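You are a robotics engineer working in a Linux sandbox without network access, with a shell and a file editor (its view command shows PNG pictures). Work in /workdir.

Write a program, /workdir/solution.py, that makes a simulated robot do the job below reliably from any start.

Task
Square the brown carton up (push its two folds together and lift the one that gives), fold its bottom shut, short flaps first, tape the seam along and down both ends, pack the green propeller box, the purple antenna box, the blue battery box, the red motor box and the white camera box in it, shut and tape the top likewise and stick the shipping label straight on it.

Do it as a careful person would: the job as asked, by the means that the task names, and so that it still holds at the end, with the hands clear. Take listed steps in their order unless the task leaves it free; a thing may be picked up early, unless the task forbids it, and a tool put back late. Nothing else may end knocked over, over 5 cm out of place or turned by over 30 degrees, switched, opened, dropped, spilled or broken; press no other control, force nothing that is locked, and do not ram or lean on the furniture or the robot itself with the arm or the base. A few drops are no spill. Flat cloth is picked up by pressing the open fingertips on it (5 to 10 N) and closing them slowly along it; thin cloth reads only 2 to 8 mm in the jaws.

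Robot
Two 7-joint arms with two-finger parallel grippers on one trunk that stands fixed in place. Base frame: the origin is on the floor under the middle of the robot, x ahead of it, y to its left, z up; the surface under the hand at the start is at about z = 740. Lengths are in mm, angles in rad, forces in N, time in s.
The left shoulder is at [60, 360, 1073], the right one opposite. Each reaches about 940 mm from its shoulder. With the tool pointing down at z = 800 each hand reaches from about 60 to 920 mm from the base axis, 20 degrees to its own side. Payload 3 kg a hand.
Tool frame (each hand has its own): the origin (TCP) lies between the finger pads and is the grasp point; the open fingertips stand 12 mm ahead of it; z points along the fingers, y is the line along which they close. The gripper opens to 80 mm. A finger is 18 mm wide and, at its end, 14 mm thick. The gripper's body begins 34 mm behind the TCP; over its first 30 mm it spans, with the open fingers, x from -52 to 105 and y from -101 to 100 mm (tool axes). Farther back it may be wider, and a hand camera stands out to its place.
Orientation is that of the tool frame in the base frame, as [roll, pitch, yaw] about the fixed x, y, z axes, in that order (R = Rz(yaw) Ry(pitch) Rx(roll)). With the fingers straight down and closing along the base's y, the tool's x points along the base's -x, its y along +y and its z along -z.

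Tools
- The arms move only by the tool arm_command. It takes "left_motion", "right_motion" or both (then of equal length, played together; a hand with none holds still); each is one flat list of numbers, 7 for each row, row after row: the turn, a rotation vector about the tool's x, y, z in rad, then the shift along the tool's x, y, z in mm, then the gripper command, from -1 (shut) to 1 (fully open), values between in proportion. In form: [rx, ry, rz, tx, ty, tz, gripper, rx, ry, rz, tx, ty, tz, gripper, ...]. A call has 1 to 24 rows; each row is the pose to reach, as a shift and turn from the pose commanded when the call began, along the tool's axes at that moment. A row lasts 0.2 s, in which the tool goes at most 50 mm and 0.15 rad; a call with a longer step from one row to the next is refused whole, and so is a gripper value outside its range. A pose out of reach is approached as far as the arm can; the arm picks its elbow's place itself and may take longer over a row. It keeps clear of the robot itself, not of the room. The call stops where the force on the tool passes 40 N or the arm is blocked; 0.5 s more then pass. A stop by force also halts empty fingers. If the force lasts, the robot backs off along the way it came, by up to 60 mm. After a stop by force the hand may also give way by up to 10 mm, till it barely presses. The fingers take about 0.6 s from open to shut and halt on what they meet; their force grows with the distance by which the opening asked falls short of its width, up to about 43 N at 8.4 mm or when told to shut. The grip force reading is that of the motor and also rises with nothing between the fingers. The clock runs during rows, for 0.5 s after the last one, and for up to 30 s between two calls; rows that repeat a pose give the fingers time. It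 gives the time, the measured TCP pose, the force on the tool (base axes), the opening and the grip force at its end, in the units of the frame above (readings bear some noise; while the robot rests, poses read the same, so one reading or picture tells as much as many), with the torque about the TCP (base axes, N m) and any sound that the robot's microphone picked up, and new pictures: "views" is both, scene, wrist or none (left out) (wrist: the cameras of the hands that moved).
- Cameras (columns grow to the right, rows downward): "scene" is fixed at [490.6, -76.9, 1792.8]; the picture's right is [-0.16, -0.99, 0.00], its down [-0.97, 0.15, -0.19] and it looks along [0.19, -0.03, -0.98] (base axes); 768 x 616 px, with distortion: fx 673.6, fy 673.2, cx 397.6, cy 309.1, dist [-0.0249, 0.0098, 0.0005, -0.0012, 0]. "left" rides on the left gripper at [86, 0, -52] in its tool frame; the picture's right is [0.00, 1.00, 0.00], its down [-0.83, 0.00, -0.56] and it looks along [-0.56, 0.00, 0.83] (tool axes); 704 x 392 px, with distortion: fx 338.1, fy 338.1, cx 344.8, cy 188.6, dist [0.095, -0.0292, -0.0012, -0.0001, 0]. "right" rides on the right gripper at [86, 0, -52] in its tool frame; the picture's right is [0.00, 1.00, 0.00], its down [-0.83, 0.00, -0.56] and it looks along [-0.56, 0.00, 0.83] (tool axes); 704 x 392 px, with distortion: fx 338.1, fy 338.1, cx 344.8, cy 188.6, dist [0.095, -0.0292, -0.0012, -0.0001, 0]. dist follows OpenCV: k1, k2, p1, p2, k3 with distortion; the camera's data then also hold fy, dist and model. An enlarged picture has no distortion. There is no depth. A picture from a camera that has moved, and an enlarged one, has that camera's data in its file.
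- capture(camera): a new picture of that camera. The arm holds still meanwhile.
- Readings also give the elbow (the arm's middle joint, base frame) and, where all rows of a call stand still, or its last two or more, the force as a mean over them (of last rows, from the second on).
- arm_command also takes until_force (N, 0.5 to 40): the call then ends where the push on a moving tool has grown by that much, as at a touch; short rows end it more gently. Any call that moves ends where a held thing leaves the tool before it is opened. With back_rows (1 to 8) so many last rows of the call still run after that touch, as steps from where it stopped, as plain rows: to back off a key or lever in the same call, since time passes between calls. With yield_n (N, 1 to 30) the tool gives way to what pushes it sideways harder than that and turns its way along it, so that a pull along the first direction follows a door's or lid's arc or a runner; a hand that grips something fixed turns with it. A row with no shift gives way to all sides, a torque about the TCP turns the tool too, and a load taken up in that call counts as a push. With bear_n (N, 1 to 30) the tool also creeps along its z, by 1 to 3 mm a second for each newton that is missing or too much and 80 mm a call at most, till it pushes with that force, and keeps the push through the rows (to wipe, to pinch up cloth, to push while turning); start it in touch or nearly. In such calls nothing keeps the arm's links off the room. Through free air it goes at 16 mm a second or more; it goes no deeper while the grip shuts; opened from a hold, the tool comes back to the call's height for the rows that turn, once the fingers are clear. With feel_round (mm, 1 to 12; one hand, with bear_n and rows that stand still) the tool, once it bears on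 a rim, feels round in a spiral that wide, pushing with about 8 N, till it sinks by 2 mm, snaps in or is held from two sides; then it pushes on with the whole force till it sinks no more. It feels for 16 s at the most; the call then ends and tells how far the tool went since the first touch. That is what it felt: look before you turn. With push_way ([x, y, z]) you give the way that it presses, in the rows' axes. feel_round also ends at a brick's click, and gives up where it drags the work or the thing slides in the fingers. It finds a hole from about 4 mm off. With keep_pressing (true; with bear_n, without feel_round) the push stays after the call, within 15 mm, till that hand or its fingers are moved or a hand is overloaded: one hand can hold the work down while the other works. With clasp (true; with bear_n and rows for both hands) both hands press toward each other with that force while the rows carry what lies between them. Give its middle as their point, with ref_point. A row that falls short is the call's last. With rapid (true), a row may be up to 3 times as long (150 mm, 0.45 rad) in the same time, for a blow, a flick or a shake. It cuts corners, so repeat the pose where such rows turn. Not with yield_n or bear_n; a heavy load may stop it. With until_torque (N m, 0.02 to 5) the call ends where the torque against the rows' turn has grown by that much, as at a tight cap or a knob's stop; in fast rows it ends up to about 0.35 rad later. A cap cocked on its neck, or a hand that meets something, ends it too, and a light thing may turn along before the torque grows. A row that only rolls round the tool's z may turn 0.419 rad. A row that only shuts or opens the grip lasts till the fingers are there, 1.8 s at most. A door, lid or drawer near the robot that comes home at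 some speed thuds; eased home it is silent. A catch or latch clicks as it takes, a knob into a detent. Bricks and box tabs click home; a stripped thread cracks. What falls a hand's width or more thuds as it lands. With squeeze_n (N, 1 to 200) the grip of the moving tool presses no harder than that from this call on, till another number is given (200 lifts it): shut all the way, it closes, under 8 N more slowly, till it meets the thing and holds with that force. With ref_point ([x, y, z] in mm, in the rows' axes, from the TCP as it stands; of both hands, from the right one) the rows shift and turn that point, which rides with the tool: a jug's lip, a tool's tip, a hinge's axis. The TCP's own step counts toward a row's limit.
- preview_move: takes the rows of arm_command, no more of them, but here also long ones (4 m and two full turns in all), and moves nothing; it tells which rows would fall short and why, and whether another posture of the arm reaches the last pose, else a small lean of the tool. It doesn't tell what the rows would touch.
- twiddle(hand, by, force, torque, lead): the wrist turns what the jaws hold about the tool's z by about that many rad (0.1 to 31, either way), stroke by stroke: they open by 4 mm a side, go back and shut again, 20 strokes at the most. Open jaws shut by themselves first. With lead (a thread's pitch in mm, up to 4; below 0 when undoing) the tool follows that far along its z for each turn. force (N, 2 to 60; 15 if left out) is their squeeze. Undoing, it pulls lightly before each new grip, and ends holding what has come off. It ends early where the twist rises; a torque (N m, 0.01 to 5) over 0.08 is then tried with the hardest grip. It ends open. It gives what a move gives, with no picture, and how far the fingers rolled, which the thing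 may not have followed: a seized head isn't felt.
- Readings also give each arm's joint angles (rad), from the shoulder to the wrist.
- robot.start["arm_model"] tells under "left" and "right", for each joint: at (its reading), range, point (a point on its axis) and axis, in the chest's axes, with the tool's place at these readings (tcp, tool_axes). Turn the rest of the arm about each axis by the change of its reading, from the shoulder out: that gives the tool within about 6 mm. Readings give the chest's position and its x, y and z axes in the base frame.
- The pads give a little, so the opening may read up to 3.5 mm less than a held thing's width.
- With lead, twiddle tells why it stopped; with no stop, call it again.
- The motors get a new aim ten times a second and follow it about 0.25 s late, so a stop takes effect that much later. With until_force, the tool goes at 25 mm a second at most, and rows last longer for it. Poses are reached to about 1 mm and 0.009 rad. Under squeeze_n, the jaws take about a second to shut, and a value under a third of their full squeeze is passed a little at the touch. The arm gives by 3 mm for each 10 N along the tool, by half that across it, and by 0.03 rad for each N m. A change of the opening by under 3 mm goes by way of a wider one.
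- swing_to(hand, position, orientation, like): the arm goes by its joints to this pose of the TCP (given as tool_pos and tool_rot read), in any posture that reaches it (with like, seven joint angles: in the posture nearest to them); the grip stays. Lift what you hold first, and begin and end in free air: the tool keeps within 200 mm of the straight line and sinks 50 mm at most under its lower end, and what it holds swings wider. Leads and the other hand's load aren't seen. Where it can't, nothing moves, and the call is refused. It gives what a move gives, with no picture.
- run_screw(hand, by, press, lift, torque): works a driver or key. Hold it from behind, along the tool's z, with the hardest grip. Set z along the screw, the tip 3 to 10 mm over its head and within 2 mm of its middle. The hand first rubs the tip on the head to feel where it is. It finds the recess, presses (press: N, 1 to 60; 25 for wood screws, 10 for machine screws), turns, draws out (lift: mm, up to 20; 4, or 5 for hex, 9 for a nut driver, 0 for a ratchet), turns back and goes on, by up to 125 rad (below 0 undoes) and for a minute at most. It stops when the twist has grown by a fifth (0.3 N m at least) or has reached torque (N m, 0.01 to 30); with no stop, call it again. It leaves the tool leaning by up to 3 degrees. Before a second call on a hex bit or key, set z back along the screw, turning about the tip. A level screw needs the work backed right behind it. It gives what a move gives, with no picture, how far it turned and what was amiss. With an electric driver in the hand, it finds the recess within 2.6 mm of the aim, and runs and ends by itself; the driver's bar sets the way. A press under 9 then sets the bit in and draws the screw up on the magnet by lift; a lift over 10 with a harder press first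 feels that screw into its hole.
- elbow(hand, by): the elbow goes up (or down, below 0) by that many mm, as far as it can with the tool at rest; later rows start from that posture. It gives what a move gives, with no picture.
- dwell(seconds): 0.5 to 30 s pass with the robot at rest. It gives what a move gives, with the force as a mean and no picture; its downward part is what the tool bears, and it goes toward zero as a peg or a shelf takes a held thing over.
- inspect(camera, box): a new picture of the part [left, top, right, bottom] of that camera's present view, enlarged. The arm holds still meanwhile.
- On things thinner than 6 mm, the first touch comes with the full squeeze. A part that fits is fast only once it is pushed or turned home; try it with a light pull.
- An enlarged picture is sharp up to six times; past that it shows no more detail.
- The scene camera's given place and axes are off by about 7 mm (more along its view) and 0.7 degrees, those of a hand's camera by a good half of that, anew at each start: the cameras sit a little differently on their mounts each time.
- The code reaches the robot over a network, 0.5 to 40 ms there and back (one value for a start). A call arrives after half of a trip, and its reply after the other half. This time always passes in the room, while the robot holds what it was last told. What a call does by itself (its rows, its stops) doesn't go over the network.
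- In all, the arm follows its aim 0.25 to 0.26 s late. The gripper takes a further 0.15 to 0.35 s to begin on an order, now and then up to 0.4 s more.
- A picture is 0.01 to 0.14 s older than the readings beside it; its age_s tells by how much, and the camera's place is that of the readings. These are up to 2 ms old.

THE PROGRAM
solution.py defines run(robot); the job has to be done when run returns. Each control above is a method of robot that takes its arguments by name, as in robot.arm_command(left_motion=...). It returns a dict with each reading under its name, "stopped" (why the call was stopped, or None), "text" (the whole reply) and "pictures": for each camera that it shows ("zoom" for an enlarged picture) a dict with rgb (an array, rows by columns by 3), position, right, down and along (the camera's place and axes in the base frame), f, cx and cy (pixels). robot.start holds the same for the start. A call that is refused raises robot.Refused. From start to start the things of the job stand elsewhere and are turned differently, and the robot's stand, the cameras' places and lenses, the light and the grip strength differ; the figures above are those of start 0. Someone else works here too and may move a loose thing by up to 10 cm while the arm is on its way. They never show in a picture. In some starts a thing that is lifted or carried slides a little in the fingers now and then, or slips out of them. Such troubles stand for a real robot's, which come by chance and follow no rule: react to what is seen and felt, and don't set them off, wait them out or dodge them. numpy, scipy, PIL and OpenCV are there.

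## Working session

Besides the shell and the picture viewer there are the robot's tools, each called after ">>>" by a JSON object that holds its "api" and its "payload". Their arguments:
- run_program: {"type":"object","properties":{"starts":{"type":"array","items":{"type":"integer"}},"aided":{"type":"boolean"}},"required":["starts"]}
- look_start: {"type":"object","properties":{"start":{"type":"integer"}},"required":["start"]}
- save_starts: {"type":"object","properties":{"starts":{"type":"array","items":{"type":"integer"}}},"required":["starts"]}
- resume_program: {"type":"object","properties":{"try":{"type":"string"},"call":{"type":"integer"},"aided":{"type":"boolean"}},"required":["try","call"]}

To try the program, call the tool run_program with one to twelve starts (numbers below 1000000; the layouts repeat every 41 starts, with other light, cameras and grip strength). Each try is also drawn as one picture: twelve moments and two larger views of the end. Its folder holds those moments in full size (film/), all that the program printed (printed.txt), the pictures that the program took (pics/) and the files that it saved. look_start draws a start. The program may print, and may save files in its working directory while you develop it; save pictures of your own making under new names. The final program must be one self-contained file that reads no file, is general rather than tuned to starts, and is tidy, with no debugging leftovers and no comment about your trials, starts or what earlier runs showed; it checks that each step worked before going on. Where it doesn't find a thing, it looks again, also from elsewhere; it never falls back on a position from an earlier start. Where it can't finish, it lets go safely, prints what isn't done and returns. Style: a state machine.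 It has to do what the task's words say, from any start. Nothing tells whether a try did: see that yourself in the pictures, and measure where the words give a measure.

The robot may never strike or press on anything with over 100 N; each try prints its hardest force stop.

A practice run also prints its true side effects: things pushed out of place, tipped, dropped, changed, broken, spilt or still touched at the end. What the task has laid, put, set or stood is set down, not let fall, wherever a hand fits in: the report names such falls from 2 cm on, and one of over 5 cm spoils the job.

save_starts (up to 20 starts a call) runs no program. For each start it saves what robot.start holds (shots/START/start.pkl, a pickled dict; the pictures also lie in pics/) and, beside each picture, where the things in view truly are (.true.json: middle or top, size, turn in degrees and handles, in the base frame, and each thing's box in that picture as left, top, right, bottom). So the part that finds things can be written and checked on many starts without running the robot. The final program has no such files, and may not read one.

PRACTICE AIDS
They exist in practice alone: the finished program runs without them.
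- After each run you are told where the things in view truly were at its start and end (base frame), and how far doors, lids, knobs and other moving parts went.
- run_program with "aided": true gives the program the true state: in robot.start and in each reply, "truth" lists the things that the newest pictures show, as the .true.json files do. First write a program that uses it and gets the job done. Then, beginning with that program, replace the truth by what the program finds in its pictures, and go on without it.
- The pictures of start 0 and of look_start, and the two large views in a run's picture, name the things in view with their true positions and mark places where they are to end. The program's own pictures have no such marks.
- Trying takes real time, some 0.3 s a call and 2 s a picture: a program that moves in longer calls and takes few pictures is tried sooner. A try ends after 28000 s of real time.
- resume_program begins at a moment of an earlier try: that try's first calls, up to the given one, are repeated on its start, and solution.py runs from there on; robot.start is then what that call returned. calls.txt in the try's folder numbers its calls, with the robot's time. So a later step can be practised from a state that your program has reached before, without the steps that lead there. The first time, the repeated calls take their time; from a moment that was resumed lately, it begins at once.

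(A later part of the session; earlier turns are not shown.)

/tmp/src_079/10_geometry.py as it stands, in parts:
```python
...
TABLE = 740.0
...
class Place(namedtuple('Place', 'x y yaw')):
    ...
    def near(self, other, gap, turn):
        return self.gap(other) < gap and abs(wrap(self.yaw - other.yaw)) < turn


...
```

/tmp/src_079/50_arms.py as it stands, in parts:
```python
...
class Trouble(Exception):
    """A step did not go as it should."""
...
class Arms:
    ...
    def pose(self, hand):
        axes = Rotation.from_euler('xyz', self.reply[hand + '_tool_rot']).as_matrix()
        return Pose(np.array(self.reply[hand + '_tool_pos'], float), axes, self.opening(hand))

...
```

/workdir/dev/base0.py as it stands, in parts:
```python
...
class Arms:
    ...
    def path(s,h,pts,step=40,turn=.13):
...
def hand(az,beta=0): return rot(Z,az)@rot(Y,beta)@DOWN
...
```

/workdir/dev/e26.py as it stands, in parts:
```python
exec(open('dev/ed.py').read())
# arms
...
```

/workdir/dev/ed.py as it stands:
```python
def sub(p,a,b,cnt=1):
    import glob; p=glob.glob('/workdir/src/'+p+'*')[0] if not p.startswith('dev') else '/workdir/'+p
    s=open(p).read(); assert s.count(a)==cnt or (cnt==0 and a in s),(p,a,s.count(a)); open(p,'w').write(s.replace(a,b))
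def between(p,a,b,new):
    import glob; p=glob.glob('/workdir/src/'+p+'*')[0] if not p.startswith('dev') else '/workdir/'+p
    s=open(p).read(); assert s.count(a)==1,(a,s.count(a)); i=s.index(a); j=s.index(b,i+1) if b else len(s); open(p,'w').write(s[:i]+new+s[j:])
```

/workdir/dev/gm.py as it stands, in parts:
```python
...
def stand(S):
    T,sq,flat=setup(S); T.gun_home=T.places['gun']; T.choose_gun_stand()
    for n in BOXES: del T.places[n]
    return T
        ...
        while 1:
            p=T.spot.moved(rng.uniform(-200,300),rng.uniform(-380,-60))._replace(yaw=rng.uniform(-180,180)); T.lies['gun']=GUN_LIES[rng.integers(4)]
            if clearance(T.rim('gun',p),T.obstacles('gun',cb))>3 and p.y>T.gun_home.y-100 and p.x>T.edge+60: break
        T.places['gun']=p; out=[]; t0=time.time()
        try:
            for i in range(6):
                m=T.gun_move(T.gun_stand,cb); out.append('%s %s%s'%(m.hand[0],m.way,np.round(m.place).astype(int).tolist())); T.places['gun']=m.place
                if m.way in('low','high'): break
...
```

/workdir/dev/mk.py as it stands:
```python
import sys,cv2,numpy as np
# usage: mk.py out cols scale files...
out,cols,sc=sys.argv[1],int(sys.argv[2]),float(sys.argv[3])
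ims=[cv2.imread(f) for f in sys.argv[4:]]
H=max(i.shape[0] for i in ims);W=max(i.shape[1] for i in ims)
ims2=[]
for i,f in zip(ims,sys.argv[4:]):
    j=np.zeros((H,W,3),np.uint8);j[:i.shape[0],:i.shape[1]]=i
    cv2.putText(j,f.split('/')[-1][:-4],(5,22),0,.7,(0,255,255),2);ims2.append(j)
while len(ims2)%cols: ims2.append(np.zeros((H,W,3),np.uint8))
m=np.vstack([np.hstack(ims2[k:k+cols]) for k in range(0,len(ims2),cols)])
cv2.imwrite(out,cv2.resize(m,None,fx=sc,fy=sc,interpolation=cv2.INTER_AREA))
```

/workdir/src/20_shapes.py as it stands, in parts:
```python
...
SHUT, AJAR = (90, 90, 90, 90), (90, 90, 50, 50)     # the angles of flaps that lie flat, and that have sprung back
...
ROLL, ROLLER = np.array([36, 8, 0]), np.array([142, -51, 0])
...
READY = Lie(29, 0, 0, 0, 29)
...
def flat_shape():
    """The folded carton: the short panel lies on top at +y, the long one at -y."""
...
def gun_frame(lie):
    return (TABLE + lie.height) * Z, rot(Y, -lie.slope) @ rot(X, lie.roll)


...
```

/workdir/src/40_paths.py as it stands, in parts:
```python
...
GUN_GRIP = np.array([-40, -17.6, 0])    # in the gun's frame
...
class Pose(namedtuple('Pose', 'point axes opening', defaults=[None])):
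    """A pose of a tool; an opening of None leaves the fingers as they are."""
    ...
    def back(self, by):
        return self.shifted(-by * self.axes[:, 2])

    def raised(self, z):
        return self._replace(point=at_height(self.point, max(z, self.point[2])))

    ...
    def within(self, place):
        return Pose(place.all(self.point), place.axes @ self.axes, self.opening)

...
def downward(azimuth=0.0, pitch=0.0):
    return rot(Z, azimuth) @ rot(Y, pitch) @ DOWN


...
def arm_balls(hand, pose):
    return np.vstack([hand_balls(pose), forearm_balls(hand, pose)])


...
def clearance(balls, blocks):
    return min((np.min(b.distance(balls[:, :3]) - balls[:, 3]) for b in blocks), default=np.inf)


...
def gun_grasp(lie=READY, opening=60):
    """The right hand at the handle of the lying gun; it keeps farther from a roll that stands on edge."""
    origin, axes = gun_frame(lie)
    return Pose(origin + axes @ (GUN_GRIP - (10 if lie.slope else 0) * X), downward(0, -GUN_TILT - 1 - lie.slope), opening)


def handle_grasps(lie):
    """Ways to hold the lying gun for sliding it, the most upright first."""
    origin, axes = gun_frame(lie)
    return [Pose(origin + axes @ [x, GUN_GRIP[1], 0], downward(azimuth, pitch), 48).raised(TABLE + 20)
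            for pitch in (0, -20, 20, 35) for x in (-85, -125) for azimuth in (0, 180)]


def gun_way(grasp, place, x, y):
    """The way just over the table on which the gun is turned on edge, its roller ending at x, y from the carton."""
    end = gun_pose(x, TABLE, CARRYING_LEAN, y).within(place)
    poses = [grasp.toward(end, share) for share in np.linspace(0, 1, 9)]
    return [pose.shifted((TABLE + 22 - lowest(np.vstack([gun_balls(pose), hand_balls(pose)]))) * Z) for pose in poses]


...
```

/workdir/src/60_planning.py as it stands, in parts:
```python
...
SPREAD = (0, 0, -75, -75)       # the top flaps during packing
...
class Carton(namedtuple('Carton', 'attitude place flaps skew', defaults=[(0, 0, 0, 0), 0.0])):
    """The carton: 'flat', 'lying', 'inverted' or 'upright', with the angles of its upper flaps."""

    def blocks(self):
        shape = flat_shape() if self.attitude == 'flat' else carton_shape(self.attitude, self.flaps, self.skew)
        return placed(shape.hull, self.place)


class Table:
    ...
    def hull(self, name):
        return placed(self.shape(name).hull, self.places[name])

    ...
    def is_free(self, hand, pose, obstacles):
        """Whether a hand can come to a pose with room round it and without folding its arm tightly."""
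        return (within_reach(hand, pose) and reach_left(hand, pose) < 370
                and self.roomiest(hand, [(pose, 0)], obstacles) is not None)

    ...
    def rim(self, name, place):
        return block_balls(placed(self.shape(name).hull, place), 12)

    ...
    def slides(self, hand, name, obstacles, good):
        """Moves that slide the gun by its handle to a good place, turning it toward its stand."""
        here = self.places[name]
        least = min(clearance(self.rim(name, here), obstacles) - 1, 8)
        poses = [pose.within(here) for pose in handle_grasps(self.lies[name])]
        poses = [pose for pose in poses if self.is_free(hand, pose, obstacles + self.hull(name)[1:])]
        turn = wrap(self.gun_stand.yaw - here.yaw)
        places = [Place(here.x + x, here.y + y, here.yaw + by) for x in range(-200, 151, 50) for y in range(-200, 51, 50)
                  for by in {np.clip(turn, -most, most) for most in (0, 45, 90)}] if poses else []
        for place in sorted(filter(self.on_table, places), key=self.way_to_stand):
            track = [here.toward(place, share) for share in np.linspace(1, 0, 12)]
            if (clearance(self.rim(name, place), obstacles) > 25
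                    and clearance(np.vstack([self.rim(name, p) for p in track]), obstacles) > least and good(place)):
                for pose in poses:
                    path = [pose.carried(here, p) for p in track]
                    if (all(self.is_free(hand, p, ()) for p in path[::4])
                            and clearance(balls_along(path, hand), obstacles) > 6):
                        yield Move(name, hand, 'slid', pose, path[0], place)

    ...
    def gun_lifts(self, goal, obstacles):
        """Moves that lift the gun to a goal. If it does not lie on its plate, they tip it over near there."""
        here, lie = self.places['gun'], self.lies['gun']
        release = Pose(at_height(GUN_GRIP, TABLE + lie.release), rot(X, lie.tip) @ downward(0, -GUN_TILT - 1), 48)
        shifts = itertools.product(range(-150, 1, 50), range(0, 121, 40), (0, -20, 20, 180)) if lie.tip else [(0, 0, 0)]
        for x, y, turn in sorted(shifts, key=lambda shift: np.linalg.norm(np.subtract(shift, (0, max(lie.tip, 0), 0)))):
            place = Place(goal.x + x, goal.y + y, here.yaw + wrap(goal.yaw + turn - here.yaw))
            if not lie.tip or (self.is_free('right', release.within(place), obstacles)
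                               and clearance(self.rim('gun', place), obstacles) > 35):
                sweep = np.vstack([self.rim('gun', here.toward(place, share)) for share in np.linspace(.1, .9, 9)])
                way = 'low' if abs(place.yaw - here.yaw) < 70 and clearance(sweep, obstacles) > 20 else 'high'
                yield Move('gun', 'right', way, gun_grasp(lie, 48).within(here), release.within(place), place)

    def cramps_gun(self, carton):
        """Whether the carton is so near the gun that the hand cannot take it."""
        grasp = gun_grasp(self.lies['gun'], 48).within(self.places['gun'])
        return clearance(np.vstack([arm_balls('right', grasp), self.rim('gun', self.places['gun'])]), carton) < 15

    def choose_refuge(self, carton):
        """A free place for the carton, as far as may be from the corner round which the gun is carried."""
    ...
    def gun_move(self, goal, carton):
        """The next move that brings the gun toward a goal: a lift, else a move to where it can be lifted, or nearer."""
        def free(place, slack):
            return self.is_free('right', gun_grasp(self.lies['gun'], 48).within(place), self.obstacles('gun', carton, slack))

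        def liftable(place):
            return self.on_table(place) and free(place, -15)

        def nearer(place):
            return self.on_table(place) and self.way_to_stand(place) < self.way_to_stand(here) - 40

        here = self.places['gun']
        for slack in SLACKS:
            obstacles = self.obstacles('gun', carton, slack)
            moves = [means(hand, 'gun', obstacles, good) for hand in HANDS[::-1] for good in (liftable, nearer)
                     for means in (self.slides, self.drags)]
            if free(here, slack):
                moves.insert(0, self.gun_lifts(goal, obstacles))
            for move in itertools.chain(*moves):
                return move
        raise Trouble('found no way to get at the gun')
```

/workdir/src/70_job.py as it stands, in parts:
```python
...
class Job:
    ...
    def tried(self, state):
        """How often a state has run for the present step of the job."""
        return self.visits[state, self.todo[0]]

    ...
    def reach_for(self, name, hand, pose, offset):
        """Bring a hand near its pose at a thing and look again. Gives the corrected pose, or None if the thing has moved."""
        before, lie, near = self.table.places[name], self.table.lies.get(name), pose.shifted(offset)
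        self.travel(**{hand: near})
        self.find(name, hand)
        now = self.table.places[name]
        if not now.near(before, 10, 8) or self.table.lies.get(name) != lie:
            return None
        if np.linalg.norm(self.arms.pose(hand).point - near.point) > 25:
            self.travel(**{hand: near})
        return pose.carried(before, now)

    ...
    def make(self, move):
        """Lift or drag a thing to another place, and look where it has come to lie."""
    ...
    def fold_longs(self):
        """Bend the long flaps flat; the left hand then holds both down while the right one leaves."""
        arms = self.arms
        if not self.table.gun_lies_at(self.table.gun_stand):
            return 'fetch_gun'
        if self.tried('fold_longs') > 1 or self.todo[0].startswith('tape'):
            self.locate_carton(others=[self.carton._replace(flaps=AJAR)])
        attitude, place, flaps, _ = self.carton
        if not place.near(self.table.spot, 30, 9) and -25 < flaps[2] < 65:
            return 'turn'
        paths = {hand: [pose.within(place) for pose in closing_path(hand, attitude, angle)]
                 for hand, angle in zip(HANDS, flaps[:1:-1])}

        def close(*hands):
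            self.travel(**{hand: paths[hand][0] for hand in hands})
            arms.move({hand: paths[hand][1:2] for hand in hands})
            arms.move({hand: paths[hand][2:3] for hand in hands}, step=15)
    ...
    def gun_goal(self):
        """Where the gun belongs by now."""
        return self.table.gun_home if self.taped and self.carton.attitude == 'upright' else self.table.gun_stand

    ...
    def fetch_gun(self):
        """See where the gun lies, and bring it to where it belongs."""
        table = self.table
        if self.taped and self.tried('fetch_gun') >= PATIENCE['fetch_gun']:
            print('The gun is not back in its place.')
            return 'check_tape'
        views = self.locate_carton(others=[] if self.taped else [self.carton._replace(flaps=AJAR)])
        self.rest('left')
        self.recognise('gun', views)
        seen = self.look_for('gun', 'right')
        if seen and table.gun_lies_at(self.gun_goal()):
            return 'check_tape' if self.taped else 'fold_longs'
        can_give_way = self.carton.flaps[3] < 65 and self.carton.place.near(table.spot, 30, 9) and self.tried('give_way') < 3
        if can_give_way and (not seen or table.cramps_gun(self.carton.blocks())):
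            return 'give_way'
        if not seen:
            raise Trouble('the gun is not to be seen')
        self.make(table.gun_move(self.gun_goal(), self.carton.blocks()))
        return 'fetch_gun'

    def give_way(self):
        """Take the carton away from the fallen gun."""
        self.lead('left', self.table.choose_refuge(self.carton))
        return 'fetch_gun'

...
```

```bash
cd /workdir; export OMP_NUM_THREADS=1; cat > /tmp/g4.py <<'E'
import sys; sys.path.insert(0,'/workdir/dev')
from gm import *
for S in (25,35,3,40,37):
    T=stand(S); c=Carton('inverted',T.spot,(90,90,0,0)); u=Carton('upright',T.spot,SPREAD)
    grasp = gun_grasp(READY, 48).within(T.places['gun'])
    print(S,[round(clearance(b,x.blocks())) for x in (c,u) for b in (arm_balls('right', grasp), T.rim('gun', T.places['gun']))])
E
python /tmp/g4.py
cat > /tmp/e3.py <<'E'
exec(open('dev/ed.py').read())
sub('60','''    def blocks(self):
        shape = flat_shape()''','''    def can_be_led(self, hand):
        """Whether the long flap at a hand's side stands up enough to be pinched."""
        return -25 < self.flaps[2 + (hand == 'left')] < 65

    def blocks(self):
        shape = flat_shape()''')
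sub('70',"""        can_give_way = self.carton.flaps[3] < 65 and self.carton.place.near(table.spot, 30, 9) and self.tried('give_way') < 3
        if can_give_way and (not seen or table.cramps_gun(self.carton.blocks())):
""","""        if (self.carton.can_be_led('left') and self.carton.place.near(table.spot, 30, 9) and self.tried('give_way') < 3
                and (not seen or table.cramps_gun(self.carton.blocks()))):
""")
sub('70',"and -25 < flaps[2] < 65:","and self.carton.can_be_led('right'):")
E
python /tmp/e3.py; python dev/gm.py 0:16
```

```text
25 [42, 120, 6, 79]
35 [13, 120, 3, 79]
3 [31, 152, 39, 102]
40 [42, 167, 24, 127]
37 [43, 158, 49, 107]
0 0 [761, -83, 38] 4s l dragged[718,-125,38] r dragged[741,-181,38] r dragged[741,-281,38] r high[688,-537,10]
1 -90 [606, -424, 118] 0s r slid[706,-624,28] r low[714,-567,-15]
2 180 [613, -426, 113] 0s r high[636,-475,6]
3 -90 [500, -541, 108] 0s r slid[600,-491,24] r low[581,-456,24]
4 -90 [691, -356, 104] 0s r slid[641,-456,14] r high[758,-476,0]
5 180 [529, -374, -33] 0s r slid[679,-474,-4] r low[722,-384,-4]
6 -90 [719, -398, -47] 0s TROUBLE
7 180 [626, -450, -20] 0s r slid[726,-550,6] r high[827,-562,-14]
8 -90 [649, -524, -8] 0s r low[732,-582,11]
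9 180 [565, -568, 119] 0s r high[680,-505,3]
10 -90 [764, -74, -128] 0s r slid[714,-274,-83] r high[694,-491,9]
11 -90 [501, -427, 37] 0s TROUBLE
12 0 [662, -441, 61] 0s r low[723,-585,5]
13 -90 [805, -134, 112] 0s r high[751,-419,-8]
14 -90 [748, -286, 94] 0s r slid[698,-486,8] r high[782,-517,-12]
15 0 [773, -432, 79] 0s r high[685,-538,14]
```

```bash
cd /workdir; export OMP_NUM_THREADS=1; cat > /tmp/e3.py <<'E'
exec(open('dev/ed.py').read())
sub('60',"self.places['gun'])]), carton) < 15","self.places['gun'])]), carton) < 5")
between('40',"def handle_grasps(lie):","def gun_way(",'''def sliding_grasps(lie):
    """Ways to hold the lying gun for sliding it: by the handle, or by a roll that stands on edge."""
    origin, axes = gun_frame(lie)
    hands = [downward(azimuth, pitch) for pitch in (0, -20, 20, -35, 35) for azimuth in (0, 180)]
    by_handle = [Pose(origin + axes @ [x, GUN_GRIP[1], 0], hand, 48).raised(TABLE + 20) for hand in hands for x in (-85, -125)]
    by_roll = [Pose(origin + axes @ ROLL, hand, 77).back(38) for hand in hands]
    return by_handle + by_roll if lie.slope else by_handle


''')
sub('60',"""        poses = [pose.within(here) for pose in handle_grasps(self.lies[name])]
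        poses = [pose for pose in poses if self.is_free(hand, pose, obstacles + self.hull(name)[1:])]
""","""        poses = [pose.within(here) for pose in sliding_grasps(self.lies[name])]
        poses = [pose for pose in poses if self.is_free(hand, pose, obstacles + self.hull(name)[1:] * (pose.opening < 60))]
""")
sub('60',"Moves that slide the gun by its handle to a good place","Moves that slide the gun to a good place")
E
python /tmp/e3.py; sed -i 's/rng.integers(4)/rng.integers(5)/; s/print(k,T.lies\[.gun.\].roll,/print(k,GUN_LIES.index(T.lies["gun"]),"C" if cr else "",/' dev/gm.py; python - <<'E'
s=open('/workdir/dev/gm.py').read()
s=s.replace("        T.places['gun']=p; out=[]; t0=time.time()\n","        T.places['gun']=p; out=[]; t0=time.time(); cr=T.cramps_gun(cb)\n        if cr: c=Carton('inverted',T.spot,AJAR); cb=c._replace(place=T.choose_refuge(c)).blocks()\n")
s=s.replace("'%s %s%s'%(m.hand[0],m.way,","'%s %s%s'%(m.hand[0],m.way+'R'*(m.start.opening>60),")
open('/workdir/dev/gm.py','w').write(s)
E
python dev/gm.py 0:60
```

```text
0 0 C [761, -83, 38] 0s r high[688,-537,10]
1 4 C [606, -424, 118] 0s r high[714,-607,-35]
2 2  [613, -426, 113] 0s r high[686,-515,6]
3 4  [500, -541, 108] 2s r slid[600,-491,24] r slid[600,-491,24] r slid[600,-491,24] r slid[600,-491,24] r slid[600,-491,24] r slid[600,-491,24] LOOP
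4 2  [663, -443, 8] 0s r low[758,-476,0]
5 3  [786, -69, 6] 0s r slid[686,-269,-4] r low[722,-424,-4]
6 3  [719, -398, -47] 0s r low[668,-608,12]
7 1 C [626, -450, -20] 0s r low[827,-562,-14]
8 4  [649, -524, -8] 0s r low[732,-622,11]
9 2  [565, -568, 119] 0s r high[680,-545,3]
10 2  [649, -380, 38] 0s r low[694,-491,9]
11 3  [501, -427, 37] 0s r low[691,-562,-1]
12 0  [662, -441, 61] 0s r low[723,-585,5]
13 4  [805, -134, 112] 0s r slidR[755,-334,67] r low[751,-459,12]
14 4  [748, -286, 94] 0s r high[782,-557,8]
15 0  [773, -432, 79] 0s r high[685,-538,14]
16 0  [681, -363, 164] 0s r high[636,-534,18]
17 1  [567, -441, -26] 0s r low[751,-474,-6]
18 4  [717, -278, -136] 3s r slidR[617,-478,-46] r slid[617,-528,10] r low[587,-529,10]
19 4  [676, -386, 41] 0s r low[649,-535,19]
20 1 C [598, -405, -136] 0s r slid[748,-505,-46] r low[758,-379,4]
21 0  [703, -465, 102] 0s r high[625,-505,19]
22 1  [682, -377, -148] 0s r slid[682,-477,-58] r low[695,-455,-19]
23 3 C [771, -218, -134] 0s r slid[621,-418,-44] r low[609,-488,16]
24 0  [616, -425, 27] 0s r high[754,-535,0]
25 3  [544, -322, 35] 0s r low[620,-322,24]
26 4 C [511, -403, -117] 0s r slid[661,-553,-27] r low[703,-569,2]
27 1  [594, -393, 160] 0s r high[649,-416,-13]
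28 0  [524, -420, 135] 0s r high[740,-500,7]
29 3  [488, -443, 7] 0s r low[831,-444,-12]
30 3  [545, -455, -147] 0s r high[727,-497,10]
31 0 C [710, -404, -77] 0s r high[673,-495,11]
32 1 C [529, -385, -44] 0s r low[735,-478,13]
33 1  [499, -585, -57] 0s r high[587,-452,24]
34 4 C [711, -247, -116] 0s r slidR[711,-447,-26] r high[755,-602,5]
35 1  [588, -378, 157] 0s r high[580,-372,24]
36 4  [538, -505, 142] 0s r high[632,-657,9]
37 3  [617, -415, 173] 0s r high[616,-448,24]
38 2  [696, -421, 79] 0s r high[743,-454,0]
39 1 C [687, -319, -131] 0s r slid[637,-519,-41] r low[628,-462,-6]
40 0 C [512, -290, -165] 0s r high[692,-382,12]
41 4  [761, -295, 44] 0s r low[688,-537,10]
42 4  [692, -452, 20] 0s r low[714,-607,-35]
43 4  [769, -376, 91] 0s r slid[619,-576,6] r low[686,-555,6]
44 0  [515, -528, -34] 0s r slid[565,-478,24] r low[581,-496,24]
45 2  [747, -336, 62] 0s r high[758,-476,0]
46 3  [821, -158, 89] 0s r slid[671,-358,-1] r low[722,-424,-4]
47 3 C [803, -281, 116] 0s r high[668,-608,12]
48 0 C [627, -328, 5] 0s r high[827,-562,6]
49 1  [667, -541, -144] 0s r slid[717,-641,-54] r low[682,-582,11]
50 4 C [553, -346, -157] 0s r high[680,-585,3]
51 0  [696, -424, -119] 0s r slid[696,-524,-29] r low[694,-531,9]
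52 3  [709, -299, 7] 0s r high[691,-562,-1]
53 2 C [441, -375, -61] 0s r slidR[591,-575,5] r low[723,-545,5]
54 4 C [564, -371, -151] 0s r slidR[714,-471,-61] r low[751,-459,-8]
55 3  [789, -151, -101] 0s r high[782,-517,-12]
56 2 C [781, -130, -54] 0s r slidR[681,-330,14] r low[685,-498,14]
57 3  [746, -74, 32] 9s TROUBLE
58 2  [513, -417, 153] 0s r high[751,-434,-6]
59 4 C [665, -178, -138] 0s r slidR[665,-378,-48] r low[587,-529,10]
```

```bash
cd /workdir; export OMP_NUM_THREADS=1; cat > /tmp/e3.py <<'E'
exec(open('dev/ed.py').read())
sub('60',"shifts = itertools.product(range(-150, 1, 50), range(0, 121, 40), (0, -20, 20, 180))","shifts = itertools.product(range(-150, 101, 50), range(0, 121, 40), (0, -20, 20, 180))")
sub('60',"""        raise Trouble('found no way to get at the gun')""","""        return None""")
sub('60',"""            if (clearance(self.rim(name, place), obstacles) > 25
""","""            if (place != here and clearance(self.rim(name, place), obstacles) > 25
""")
between('70',"        if (self.carton.can_be_led('left')","    def give_way(",'''        carton = self.carton.blocks()
        may_give_way = self.carton.can_be_led('left') and self.carton.place.near(table.spot, 30, 9) and self.tried('give_way') < 3
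        move = seen and not (may_give_way and table.cramps_gun(carton)) and table.gun_move(self.gun_goal(), carton)
        if move:
            self.make(move)
        elif not may_give_way:
            raise Trouble('found no way to get at the gun' if seen else 'the gun is not to be seen')
        return 'fetch_gun' if move else 'give_way'

''')
E
python /tmp/e3.py; python dev/gm.py 3:4; cat dev/tr.sh; grep -E "TROUBLE|tape_cover" runs/078_start17/log.txt | cut -c1-150; grep -B6 -A1 -E "STOP.*40 N" runs/078_start17/log.txt | grep -v "^     " | cut -c1-330 | head -24
```

```text
3 4  [500, -541, 108] 2s r slid[600,-491,24] r slid[550,-491,24] r slid[600,-491,24] r slid[550,-491,24] r slid[600,-491,24] r slid[550,-491,24] LOOP
#!/bin/bash
# tr.sh run [before] [after] [max troubles]: the calls before each trouble
grep -v '^     \|^  File\|^Traceback\|^    ' runs/$1/log.txt | grep -B${2:-5} -A${3:-0} -m${4:-3} '^TROUBLE' | sed -E 's/, /,/g; s/ t([0-9]+) +/ t\1 /; s/>travel:[0-9]+>travel:[0-9]+/>tr/; s/; the commanded.*//; s/hand OOR: row[^(]*//g; s/>look:[0-9]+>capture:[0-9]+//; s/hardest press of base,trunk or arm so far/HP/' | { [ -n "$Q" ] && cat || sed -E 's/ q\[[^]]*\]//g'; } | cut -c1-${W:-230}
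TROUBLE square Trouble('stopped in row 2 (left hand): the force on the tool passed its limit at 40 N (the readings are from after the stop); the comma
TROUBLE square Trouble('stopped in row 2 (left hand): the force on the tool passed its limit at 40 N (the readings are from after the stop); the comma
   tape_cover 1.00
   tape_cover 1.00
   tape_cover 1.00
   tape_cover 1.00
   tape_cover 1.00
   tape_cover 1.00
   tape_cover 1.00
   tape_cover 0.36
   tape_cover 1.00
   tape_cover 1.00
   tape_cover 1.00
   tape_cover 0.36
63 t101 capture square:1927>pictures_from:1657>look:767>capture:760 right
   FIT fla [485.8, -212.6, -0.1] ev 0.44 cpu 0 true y-90 t0 mid[485.5, -214.5] bw=178
64 t103  square:1933>both:1254 | L [485.5, -7.1, 776.3] F[-1.6, 0.1, -0.6] o52.1 q[0.5, 0.56, 0.18, 2.21, 0.05, 0.3, -0.96] | R [483.6, -415.4, 781.6] F[-0.3, 0.2, 2.1] o50.1 q[-0.07, 0.33, -0.03, 2.57, 0.53, 0.3, -2.18]
65 t104  square:1933>both:1254 | L [486.9, -12.3, 758.6] F[-0.9, 0.6, 0.2] o64.0 q[0.52, 0.61, 0.17, 2.17, 0.03, 0.28, -0.95] | R [487.0, -413.5, 764.1] F[0.3, 0.3, 0.1] o50.1 q[-0.09, 0.39, 0.0, 2.54, 0.55, 0.26, -2.19]
66 t106  square:1933>both:1254 | L [485.9, -15.2, 755.9] F[0.4, 0.2, 0.5] o50.2 q[0.52, 0.62, 0.18, 2.17, 0.04, 0.27, -0.94] | R [487.0, -410.2, 761.3] F[0.2, -0.2, -0.3] o50.1 q[-0.1, 0.4, 0.02, 2.54, 0.57, 0.25, -2.21]
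67 t107  square:1933>both:1254 | L [485.8, -17.1, 753.5] F[0.6, -1.0, -0.1] o50.2 q[0.53, 0.63, 0.17, 2.16, 0.04, 0.26, -0.94] | R [485.0, -408.5, 759.0] F[0.4, 0.4, -1.7] o50.1 q[-0.1, 0.4, 0.03, 2.55, 0.58, 0.24, -2.21] STOP stopped in row 2 (left hand): the force on the tool passed its limit at 40 N (the readings are from aft
TROUBLE square Trouble('stopped in row 2 (left hand): the force on the tool passed its limit at 40 N (the readings are from after the stop); the commanded pose is now the measured one')
--
   FIT fla [483.5, -214.5, 0.0] ev 0.46 cpu 0 true y-90 t0 mid[485.5, -214.5] bw=178
88 t134  square:1933>both:1254 | L [485.4, -8.1, 775.5] F[-0.5, -0.4, 0.7] o50.4 q[0.52, 0.56, 0.17, 2.2, 0.07, 0.3, -0.98] | R [481.9, -420.8, 777.9] F[-0.9, 0.7, 1.8] o49.7 q[-0.05, 0.34, -0.05, 2.57, 0.55, 0.29, -2.21]
89 t135  square:1933>both:1254 | L [482.6, -14.5, 758.3] F[0.2, 0.1, 0.8] o50.4 q[0.55, 0.61, 0.16, 2.18, 0.07, 0.27, -0.96] | R [485.8, -414.7, 767.1] F[0.4, -0.2, 0.3] o49.7 q[-0.06, 0.38, -0.03, 2.55, 0.57, 0.27, -2.22]
90 t136  square:1933>both:1254 | L [482.4, -15.9, 755.9] F[-0.9, 0.4, 0.5] o50.4 q[0.55, 0.62, 0.16, 2.18, 0.07, 0.27, -0.96] | R [483.2, -412.9, 762.2] F[0.2, 0.6, 0.2] o49.7 q[-0.07, 0.39, -0.01, 2.55, 0.59, 0.26, -2.22]
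91 t137  square:1933>both:1254 | L [483.2, -19.5, 754.2] F[0.7, 0.2, -0.4] o50.4 q[0.56, 0.62, 0.15, 2.16, 0.06, 0.28, -0.95] | R [484.3, -410.0, 760.0] F[-0.6, 0.1, -0.6] o49.7 q[-0.07, 0.4, -0.0, 2.54, 0.59, 0.26, -2.22]
92 t138  square:1934>both:1254 | L [483.5, -24.4, 753.6] F[-0.2, 0.2, 1.0] o50.4 q[0.57, 0.63, 0.15, 2.15, 0.06, 0.29, -0.94] | R [484.3, -405.3, 758.7] F[0.5, 0.4, -0.2] o49.7 q[-0.07, 0.4, 0.0, 2.54, 0.6, 0.25, -2.22] STOP stopped in row 2 (left hand): the force on the tool passed its limit at 40 N (the readings are from after
TROUBLE square Trouble('stopped in row 2 (left hand): the force on the tool passed its limit at 40 N (the readings are from after the stop); the commanded pose is now the measured one')
```

```bash
cd /workdir; grep -B8 -A14 -E "^TROUBLE stick" runs/078_start25/log.txt | grep -v "^     " | cut -c1-360
```

```text
641 t1248  stick:2240 | L [528.0, -66.6, 946.6] F[0.8, 0.1, 0.1] o0.2 q[0.8, 0.44, 0.12, 1.86, -0.93, 1.09, 0.56]
642 t1253  stick:2241 | L [500.9, -84.2, 870.7] F[0.0, 0.0, 0.1] o0.2 q[0.84, 0.57, 0.12, 1.85, -0.98, 1.04, 0.7]
643 t1255  stick:2244 | R [581.6, -57.0, 878.9] F[0.0, -0.3, 0.0] o4.3 q[0.79, 0.72, -0.6, 1.73, 1.15, 1.53, 0.61]
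644 t1256  stick:2245 | R [579.8, -54.8, 865.8] F[-0.4, -0.7, -0.6] o4.3 q[0.79, 0.74, -0.58, 1.73, 1.16, 1.52, 0.6]
645 t1257  stick:2246 | R [582.2, -53.8, 859.8] F[-2.9, -1.1, 18.8] o4.4 q[0.78, 0.76, -0.57, 1.71, 1.17, 1.52, 0.59]
646 t1261  stick:2247 | L [475.2, -104.2, 875.3] F[-0.2, 0.2, 0.4] o10.2 q[0.88, 0.57, 0.14, 1.84, -0.95, 1.09, 0.72] | (r F[-2.0, -0.0, 19.0])
647 t1263  stick:2250 | L [466.3, -112.3, 956.0] F[-1.1, 0.2, 0.1] o10.2 q[1.56, 0.5, -0.59, 1.86, -0.54, 1.02, 0.43] | (r F[-1.0, -0.0, 18.0]) TEXT left hand OOR: row 3 (row 3: the arm would meet the other arm; short by 21.0 mm and 0.0 rad)
TROUBLE stick OutOfReach('the left hand fell 213 mm short')
648 t1264  let_go:1842>withdraw:1828 | R [592.8, -69.3, 876.4] F[-0.2, 0.2, -0.4] o4.3 q[0.75, 0.74, -0.58, 1.7, 1.14, 1.55, 0.61]
649 t1265  let_go:1842>withdraw:1828 | L [464.2, -114.2, 962.1] F[-1.1, -0.5, -0.4] o10.2 q[1.56, 0.49, -0.59, 1.86, -0.54, 1.03, 0.43] TEXT left hand OOR: row 1 (row 1: the arm would meet the other arm; short by 27.0 mm and 0.0 rad)
650 t1266  let_go:1842>unload:1835>grip:1266 | R [592.9, -69.5, 876.7] F[0.1, -0.1, 0.9] o12.2 q[0.75, 0.74, -0.58, 1.69, 1.14, 1.55, 0.61]
651 t1268  let_go:1842>unload:1835>grip:1266 | L [464.3, -114.1, 962.0] F[-0.3, 0.1, 0.1] o12.5 q[1.56, 0.49, -0.59, 1.86, -0.54, 1.03, 0.43]
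652 t1269  let_go:1842>travel:1304>rise:1277 | R [589.3, -70.2, 1108.0] F[-0.8, 0.0, -0.6] o12.2 q[0.8, 0.41, -0.67, 1.6, 0.98, 1.76, 0.92]
653 t1273  let_go:1842>travel:1309 | R [505.8, -576.5, 1108.4] F[0.0, -0.7, -0.9] o79.6 q[0.7, -0.39, -1.04, 2.17, -0.36, 1.2, -1.22]
654 t1275  let_go:1842>travel:1304>rise:1277 | L [464.4, -115.3, 1111.1] F[-0.2, 0.1, 0.6] o12.5 q[1.62, 0.32, -0.64, 1.71, -0.56, 1.3, 0.28]
655 t1278  let_go:1842>travel:1309 | L [496.7, 483.6, 1107.6] F[-0.5, -0.5, 0.1] o80.1 q[1.11, -0.88, -1.09, 2.25, -0.76, 1.44, -0.7]
656 t1280  let_go:1842>travel:1309 | R [498.5, -582.4, 1110.4] F[0.0, -0.2, -0.1] o79.6 q[0.68, -0.4, -1.03, 2.17, -0.37, 1.22, -1.23]
STATE rub call 656 t 1280
657 t1283  rub:2257>locate_carton:1690>pictures_from:1656>travel:1653>travel:1309 | L [556.7, 79.3, 1093.4] F[1.4, 0.6, 0.1] o80.1 q[2.12, -0.69, -1.45, 2.05, -0.53, 1.06, -0.7] | R [554.5, -265.8, 1098.6] F[0.8, -0.1, 0.2] o79.6 q[1.12, -0.31, -0.95, 2.22, 0.03, 1.05, -1.4]
658 t1283 capture rub:2257>locate_carton:1690>pictures_from:1657>look:767>capture:760 left
659 t1283 capture rub:2257>locate_carton:1690>pictures_from:1657>look:767>capture:760 right
```

```bash
cd /workdir; cat dev/pic.py; grep -E "capture check_tape" runs/078_start17/log.txt | cut -c1-100; grep -A12 -E "^STATE square" runs/078_start17/log.txt | tail -9 | sed -E 's/q\[[^]]*\]//g' | cut -c1-200; cat runs/078_start17/printed.txt | cut -c1-200; ls runs/078_start17/ runs/078_start17/film; grep PLAN runs/078_start17/log.txt; grep -E "rec (feeder|green|purple|blue|red|white) True|REC" runs/078_start17/log.txt | head -20 | cut -c1-70
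```

```text
"""pic.py out cols scale run:call ..."""
import sys,json,glob,os,subprocess
fs=[]
for a in sys.argv[4:]:
    if ':' in a: run,cs=a.split(':')
    else: cs=a
    d='/workdir/runs/'+run; calls=[json.loads(l)[0] for l in open(d+'/truth.jsonl')]
    files=sorted((f for f in glob.glob(d+'/pics/*.png') if not os.path.basename(f).startswith('000')),key=lambda f:int(os.path.basename(f).split('_')[0]))
    files=files[len(files)-len(calls):]
    fs.append(files[calls.index(int(cs))])
subprocess.run(['python','/workdir/dev/mk.py',*sys.argv[1:4],*fs])
225 t403 capture check_tape:2141>pictures_from:1657>look:767>capture:760 left
226 t403 capture check_tape:2141>pictures_from:1657>look:767>capture:760 right
453 t838 capture check_tape:2141>pictures_from:1657>look:767>capture:760 left
454 t838 capture check_tape:2141>pictures_from:1657>look:767>capture:760 right
525 t977 capture check_tape:2141>pictures_from:1657>look:767>capture:760 left
526 t977 capture check_tape:2141>pictures_from:1657>look:767>capture:760 right
112 t164 capture square:1927>pictures_from:1657>look:767>capture:760 right
     fit flat [486.5, -215.4, 0.3] [0.0, 0.0, 0.0, 0.0] skew 0.0 ev 0.45 rad 0 cpu 0.4
   FIT fla [486.5, -215.4, 0.3] ev 0.45 cpu 0 true y-90 t0 mid[486.0, -215.0] bw=178
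113 t166  square:1933>both:1254 | L [485.1, -12.3, 773.5] F[0.1, -0.4, 1.1] o52.2  | R [485.1, -419.0, 778.2] F[0.4, 0.5, 0.3] o50.1 
114 t167  square:1933>both:1254 | L [487.2, -13.8, 759.1] F[0.4, -0.4, 0.1] o50.2  | R [488.0, -417.1, 765.5] F[-0.2, -0.3, 1.5] o50.1 
115 t168  square:1933>both:1254 | L [485.5, -18.1, 756.5] F[0.7, -0.2, -0.3] o50.2  | R [487.7, -413.3, 761.3] F[-0.2, -1.1, 0.0] o50.1 
116 t169  square:1933>both:1254 | L [485.4, -20.1, 753.9] F[0.1, -0.3, 0.6] o50.2  | R [486.8, -410.7, 758.9] F[-0.5, -0.4, -0.4] o50.1 
117 t174  square:1934>both:1254 | L [485.1, -56.0, 868.6] F[-0.2, 2.2, -0.5] o50.2  | R [487.5, -352.9, 868.5] F[-0.4, -2.3, -0.4] o50.1 
118 t180  square:1934>both:1254 | L [485.2, -33.3, 823.6] F[1.0, 4.4, 0.1] o50.2  | R [486.8, -278.5, 902.5] F[0.1, -1.7, 4.4] o50.1 
square: stopped in row 2 (left hand): the force on the tool passed its limit at 40 N (the readings are from after the stop); the commanded pose is now the measured one
square: stopped in row 2 (left hand): the force on the tool passed its limit at 40 N (the readings are from after the stop); the commanded pose is now the measured one
The tape on the top may have a gap.
The job is done.
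end t 1068 calls 578
runs/078_start17/:
calls.txt
film
film.png
log.txt
pics
printed.txt
solution.py
states.jsonl
truth.jsonl

runs/078_start17/film:
00_0s.png
01_48s.png
02_83s.png
03_120s.png
04_174s.png
05_252s.png
06_352s.png
07_492s.png
08_677s.png
09_795s.png
10_929s.png
11_1068s.png
   PLAN edge 292.0 spot [550.0, -170.0, 26.0] sq [480.0, -215.0, 0.0] {'board': [825.0, -170.0, -3.0], 'shirts': [686.0, 413.0, -0.0]}
   REC gun True [800.0, -512.1, 8.7] 0 err [999.0] cpu 3.7 true []
     rec feeder True [843.5, 128.6, -2.1] err [2.5, 1.6, -0.1] cpu 0.6
     rec green True [503.8, 89.7, 71.7] err [-0.2, 1.7, -0.3] cpu 0.2 
     rec purple True [588.8, 207.4, 88.9] err [-0.2, 1.4, -0.1] cpu 0.
     rec blue True [766.9, 93.0, 72.1] err [-0.1, 2.0, 0.1] cpu 0.3 tr
     rec red True [646.9, 111.5, 57.4] err [-1.1, 2.5, -0.6] cpu 0.4 t
     rec white True [524.8, 192.0, 64.7] err [-0.2, 1.0, -0.3] cpu 3.1
     rec green True [503.9, 89.1, 71.9] err [-0.1, 1.1, -0.1] cpu 0.2 
     rec green True [412.3, 103.4, 89.7] err [-0.7, 0.4, -0.3] cpu 0.2
     rec blue True [767.6, 91.0, 71.1] err [0.6, -0.0, -0.9] cpu 0.2 t
     rec blue True [744.8, 70.8, 72.1] err [0.8, 0.8, 0.1] cpu 0.2 tru
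     rec green True [413.4, 102.1, 89.8] err [0.4, -0.9, -0.2] cpu 0.3
     rec purple True [588.7, 207.4, 89.2] err [-0.3, 1.4, 0.2] cpu 0.2
     rec blue True [743.9, 70.7, 72.4] err [-0.1, 0.7, 0.4] cpu 0.3 tr
     rec red True [648.5, 110.6, 57.9] err [0.5, 1.6, -0.1] cpu 0.3 tr
     rec white True [525.2, 190.4, 65.2] err [0.2, -0.6, 0.2] cpu 0.3 
     rec feeder True [843.6, 127.4, -2.4] err [2.6, 0.4, -0.4] cpu 0.2
```

```bash
cd /workdir; python dev/pic.py /tmp/a.png 2 1 078_start17:454 526 226 63; grep -E "^6[4-7] |^9[12] " runs/078_start17/calls.txt | cut -c1-400; grep -h -E "square:[0-9]+>both" runs/07[89]*/log.txt | awk '{print $3,$6,$7,$8,$9,$10,$11}' | grep -E " 75[0-9]\.[0-9]\]" | awk '{print $4,$7}' | sort | head -20 | tr '\n' ';'
```

```text
64 102.9 s arm_command
65 104.3 s arm_command
66 105.7 s arm_command
67 106.8 s arm_command
91 137.2 s arm_command
92 138.1 s arm_command
753.4] -1.0];753.5] -0.1];753.6] 1.0];753.8] -0.6];753.8] 0.2];753.9] 0.4];753.9] 0.6];754.0] -0.6];754.1] -0.7];754.2] -0.4];754.4] -1.3];754.4] 0.6];754.6] -0.2];754.8] -0.4];755.0] -0.6];755.0] 0.4];755.1] -0.1];755.1] -0.4];755.1] -0.8];755.2] -0.7];
```

View /tmp/a.png

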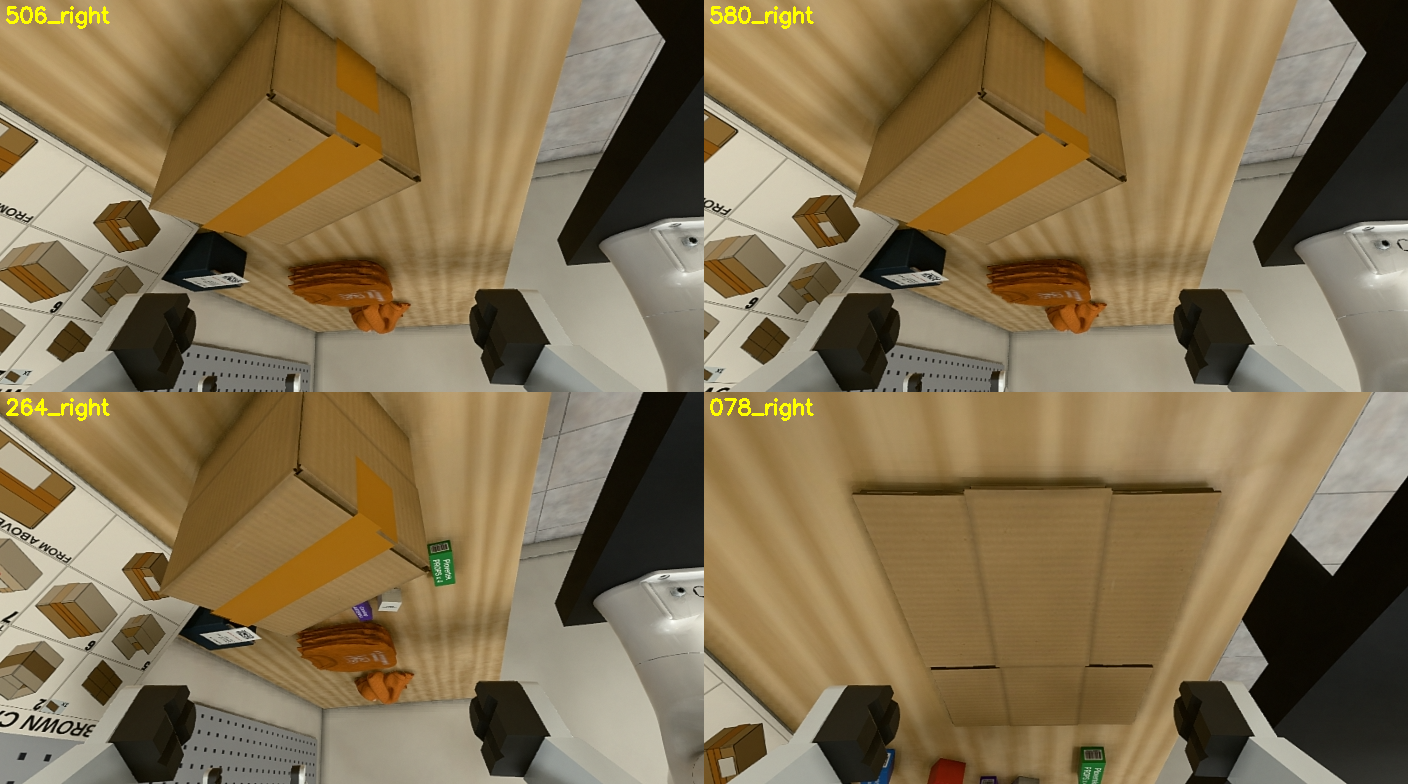

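```bash
cd /workdir; f() { awk -v a=$2 -v b=$3 '$1+0>=a && $1+0<=b && /^[0-9]+ t/' runs/$1/log.txt | sed -E 's/ q\[[^]]*\]//g; s/, /,/g; s/hardest press.*//' | cut -c1-150; }; grep -E "STATE (tape|put_gun|take_gun)" runs/078_start17/log.txt; f 078_start17 428 449; echo; f 078_start17 478 521 | grep -E "tape" | tail -22; grep -E "FIT upr" runs/078_start17/log.txt | tail -7 | cut -c1-170
```

```text
STATE take_gun call 174 t 303
STATE tape call 182 t 319
STATE put_gun call 214 t 380
STATE take_gun call 398 t 731
STATE tape call 407 t 749
STATE put_gun call 442 t 814
STATE take_gun call 474 t 876
STATE tape call 483 t 895
STATE put_gun call 514 t 955
428 t788  tape:2102>roll:2068 | (l F[-2.0,2.0,20.0]) | R [399.5,-249.8,1016.2] F[-0.7,0.2,2.9] o21.6 TEXT heard: rip
429 t790  tape:2102>roll:2068 | (l F[-3.0,2.0,20.0]) | R [353.0,-273.2,997.5] F[-0.4,-0.8,0.9] o21.6 TEXT heard: rip
430 t795  tape:2103 | (l F[-3.0,3.0,21.0]) | R [296.0,-301.5,938.8] F[0.0,0.4,-3.0] o21.6
431 t796  tape:2105>roll:2068 | (l F[-2.0,2.0,21.0]) | R [304.2,-297.4,939.6] F[0.3,-0.5,-3.5] o21.6
432 t798  tape:2105>roll:2068 | (l F[-2.0,2.0,21.0]) | R [305.6,-296.2,939.5] F[-0.6,-1.5,-3.4] o21.6
433 t799  tape:2105>roll:2068 | (l F[-3.0,2.0,20.0]) | R [306.4,-296.7,939.7] F[-5.4,-3.9,-2.2] o21.6 TEXT heard: rip
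434 t800  tape:2105>roll:2068 | (l F[4.0,3.0,19.0]) | R [304.7,-298.9,925.4] F[-18.3,-11.9,13.6] o22.5
435 t802  tape:2105>roll:2068 | (l F[6.0,4.0,20.0]) | R [308.7,-295.2,900.6] F[-0.1,0.4,-3.3] o22.4
436 t803  tape:2105>roll:2068 | (l F[5.0,3.0,19.0]) | R [310.7,-295.2,900.1] F[0.4,0.2,-4.4] o22.4
437 t804  tape:2105>roll:2068 | (l F[5.0,4.0,20.0]) | R [313.0,-293.7,900.4] F[-0.1,-0.9,-3.7] o22.4
438 t805  tape:2105>roll:2068 | (l F[4.0,4.0,20.0]) | R [316.0,-292.9,899.7] F[-0.7,-0.5,-4.8] o22.4
439 t806  tape:2105>roll:2068 | (l F[5.0,4.0,20.0]) | R [317.4,-292.0,900.5] F[-2.5,-1.4,-3.4] o22.4 TEXT heard: snap,rip
440 t807  tape:2105>roll:2068 | (l F[4.0,4.0,20.0]) | R [318.5,-291.3,899.9] F[-5.6,-3.4,-2.7] o22.4
441 t812  tape:2107 | (l F[4.0,3.0,19.0]) | R [398.8,-250.9,971.2] F[-3.2,-2.2,-2.1] o22.7 TEXT heard: rip,snap
442 t814  tape:2110 | (l F[4.0,3.0,19.0]) | R [361.4,-268.2,971.2] F[0.7,-1.0,-4.2] o21.9
443 t820  put_gun:2116 | (l F[3.0,4.0,20.0]) | R [739.6,-496.3,863.1] F[0.2,1.0,-3.4] o21.9
444 t821  put_gun:2116 | (l F[2.0,5.0,21.0]) | R [765.9,-538.0,792.9] F[-0.4,-0.6,-3.2] o21.9
445 t822  put_gun:2117>set_down:1760 | (l F[2.0,4.0,20.0]) | R [767.5,-538.1,790.2] F[-0.3,-0.4,-3.7] o21.9
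446 t825  put_gun:2117>set_down:1761>touch:1257 | R [768.3,-538.7,769.4] F[0.0,-0.5,-2.7] o21.9 STOP stopped in row 10 (right hand): the force on the 
447 t826  put_gun:2117>set_down:1763>grip:1266 | R [768.5,-538.7,770.0] F[1.2,0.0,1.8] o59.8
448 t827  put_gun:2117>set_down:1764 | R [756.2,-540.7,803.4] F[-0.4,-0.6,-0.9] o59.8
449 t828  put_gun:2118 | L [484.5,-23.8,964.8] F[0.2,-0.7,-0.9] o49.7

493 t911  tape:2089>touch:1257 | R [673.5,-102.5,1037.9] F[0.2,-0.5,-4.1] o22.0 TEXT heard: rip STOP stopped in row 5 (right hand): the force on the t
494 t912  tape:2093>roll:2068 | R [674.1,-105.9,1037.6] F[0.3,0.4,2.4] o22.0
495 t913  tape:2093>roll:2068 | R [650.8,-117.9,1037.4] F[0.5,-0.6,3.4] o22.0 TEXT heard: rip
496 t915  tape:2093>roll:2068 | R [626.7,-131.7,1037.3] F[0.4,0.5,3.4] o22.0 TEXT heard: rip
497 t917  tape:2093>roll:2068 | R [604.6,-145.1,1037.5] F[0.4,0.6,4.0] o22.0 TEXT heard: rip
498 t921  tape:2096 | L [536.7,-110.7,878.0] F[-0.4,-0.2,-0.1] o50.5 | (r F[0.0,1.0,4.0])
499 t922  tape:2098 | L [537.0,-111.0,867.4] F[0.0,0.3,0.0] o50.5 | (r F[1.0,0.0,5.0])
500 t923  tape:2099 | L [537.2,-112.3,857.5] F[-2.4,2.5,21.2] o50.4 | (r F[0.0,1.0,4.0])
501 t927  tape:2102>roll:2068 | (l F[-2.0,2.0,21.0]) | R [525.6,-187.5,1040.0] F[1.0,0.2,6.2] o22.0 TEXT heard: rip,rip
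502 t929  tape:2102>roll:2068 | (l F[-2.0,3.0,20.0]) | R [464.5,-221.0,1031.8] F[-0.4,0.5,2.8] o22.0 TEXT heard: rip
503 t932  tape:2102>roll:2068 | (l F[-2.0,3.0,21.0]) | R [410.9,-249.7,1015.9] F[-0.9,0.8,1.4] o22.0 TEXT heard: rip,rip
504 t934  tape:2102>roll:2068 | (l F[-2.0,2.0,20.0]) | R [363.9,-274.2,997.4] F[0.6,0.1,2.5] o22.0 TEXT heard: rip
505 t939  tape:2103 | (l F[-2.0,2.0,20.0]) | R [308.1,-305.3,939.9] F[0.4,0.8,-3.6] o22.0
506 t940  tape:2105>roll:2068 | (l F[-0.0,2.0,21.0]) | R [315.8,-300.5,940.1] F[-0.5,0.3,-2.7] o22.0
507 t941  tape:2105>roll:2068 | (l F[-2.0,2.0,21.0]) | R [318.2,-298.9,939.4] F[-0.5,-0.6,-4.3] o22.0
508 t942  tape:2105>roll:2068 | (l F[-2.0,2.0,20.0]) | R [320.2,-298.5,939.7] F[-1.8,-1.3,-3.0] o22.0
509 t944  tape:2105>roll:2068 | (l F[-2.0,2.0,21.0]) | R [320.5,-298.0,940.2] F[-6.5,-3.4,-1.0] o22.0 TEXT heard: rip
510 t945  tape:2105>roll:2068 | (l F[4.0,3.0,19.0]) | R [317.6,-300.8,926.0] F[-14.3,-10.2,11.8] o22.1
511 t947  tape:2105>roll:2068 | (l F[4.0,5.0,20.0]) | R [319.3,-299.1,900.8] F[0.6,0.3,-4.2] o22.7
512 t952  tape:2107 | (l F[4.0,5.0,19.0]) | R [398.2,-255.4,971.4] F[0.1,0.7,-4.5] o22.1
513 t953  tape:2107 | (l F[5.0,3.0,20.0]) | R [405.4,-251.0,970.7] F[-3.1,-3.2,-3.6] o22.1 TEXT heard: snap
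514 t955  tape:2110 | (l F[3.0,4.0,20.0]) | R [372.4,-269.8,971.6] F[0.7,-0.4,-3.6] o22.1
   FIT upr [548.8, -173.7, 25.6] [0, 0, -72, -72] sk-2 ev 0.58 cpu 2 true y25 t90 mid[549.5, -173.5] bbf=90 btf=-71.4 bw=92.6 fbf=90.3 ftf=-71.8 lbf=92.7 lw=87.4 rbf=89.9
   FIT upr [548.2, -171.8, 26.1] [53, 51, -71, -72] sk-2 ev 0.61 cpu 2 true y26 t90 mid[549.0, -172.5] bbf=90 btf=-71.4 bw=92.6 fbf=90.2 ftf=-71.8 lbf=92.7 ltf=52.2 lw=87
   FIT upr [557.6, -168.2, 29.4] [90, 90, 90, 90] sk-2 ev 0.61 cpu 1 true y28 t90 mid[559.0, -168.5] bbf=90 btf=89.8 bw=92.6 fbf=90 ftf=90.1 lbf=89.7 ltf=89.8 lw=87.4 rbf
   FIT upr [557.6, -167.7, 29.0] [84, 83, 48, 74] sk-2 ev 0.48 cpu 1 true y28 t90 mid[559.0, -168.5] bbf=90 btf=89.8 bw=92.6 fbf=90 ftf=90.1 lbf=89.7 ltf=89.8 lw=87.4 rbf
   FIT upr [563.9, -165.2, 30.5] [90, 90, 90, 90] sk-2 ev 0.55 cpu 1 true y29 t90 mid[565.0, -165.5] bbf=90 btf=89.7 bw=92.6 fbf=90 ftf=90.1 lbf=89.7 ltf=89.8 lw=87.4 rbf
   FIT upr [564.7, -166.1, 29.7] [90, 90, 90, 90] sk-2 ev 0.48 cpu 1 true y29 t90 mid[564.0, -166.5] bbf=90 btf=89.6 bw=92.6 fbf=90 ftf=90.1 lbf=89.7 ltf=89.8 lw=87.4 rbf
   FIT upr [564.1, -166.7, 29.9] [90, 90, 90, 90] sk-2 ev 0.49 cpu 1 true y29 t90 mid[564.0, -167.0] bbf=90 btf=89.6 bw=92.6 fbf=90 ftf=90.1 lbf=89.7 ltf=89.8 lw=87.4 rbf
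```

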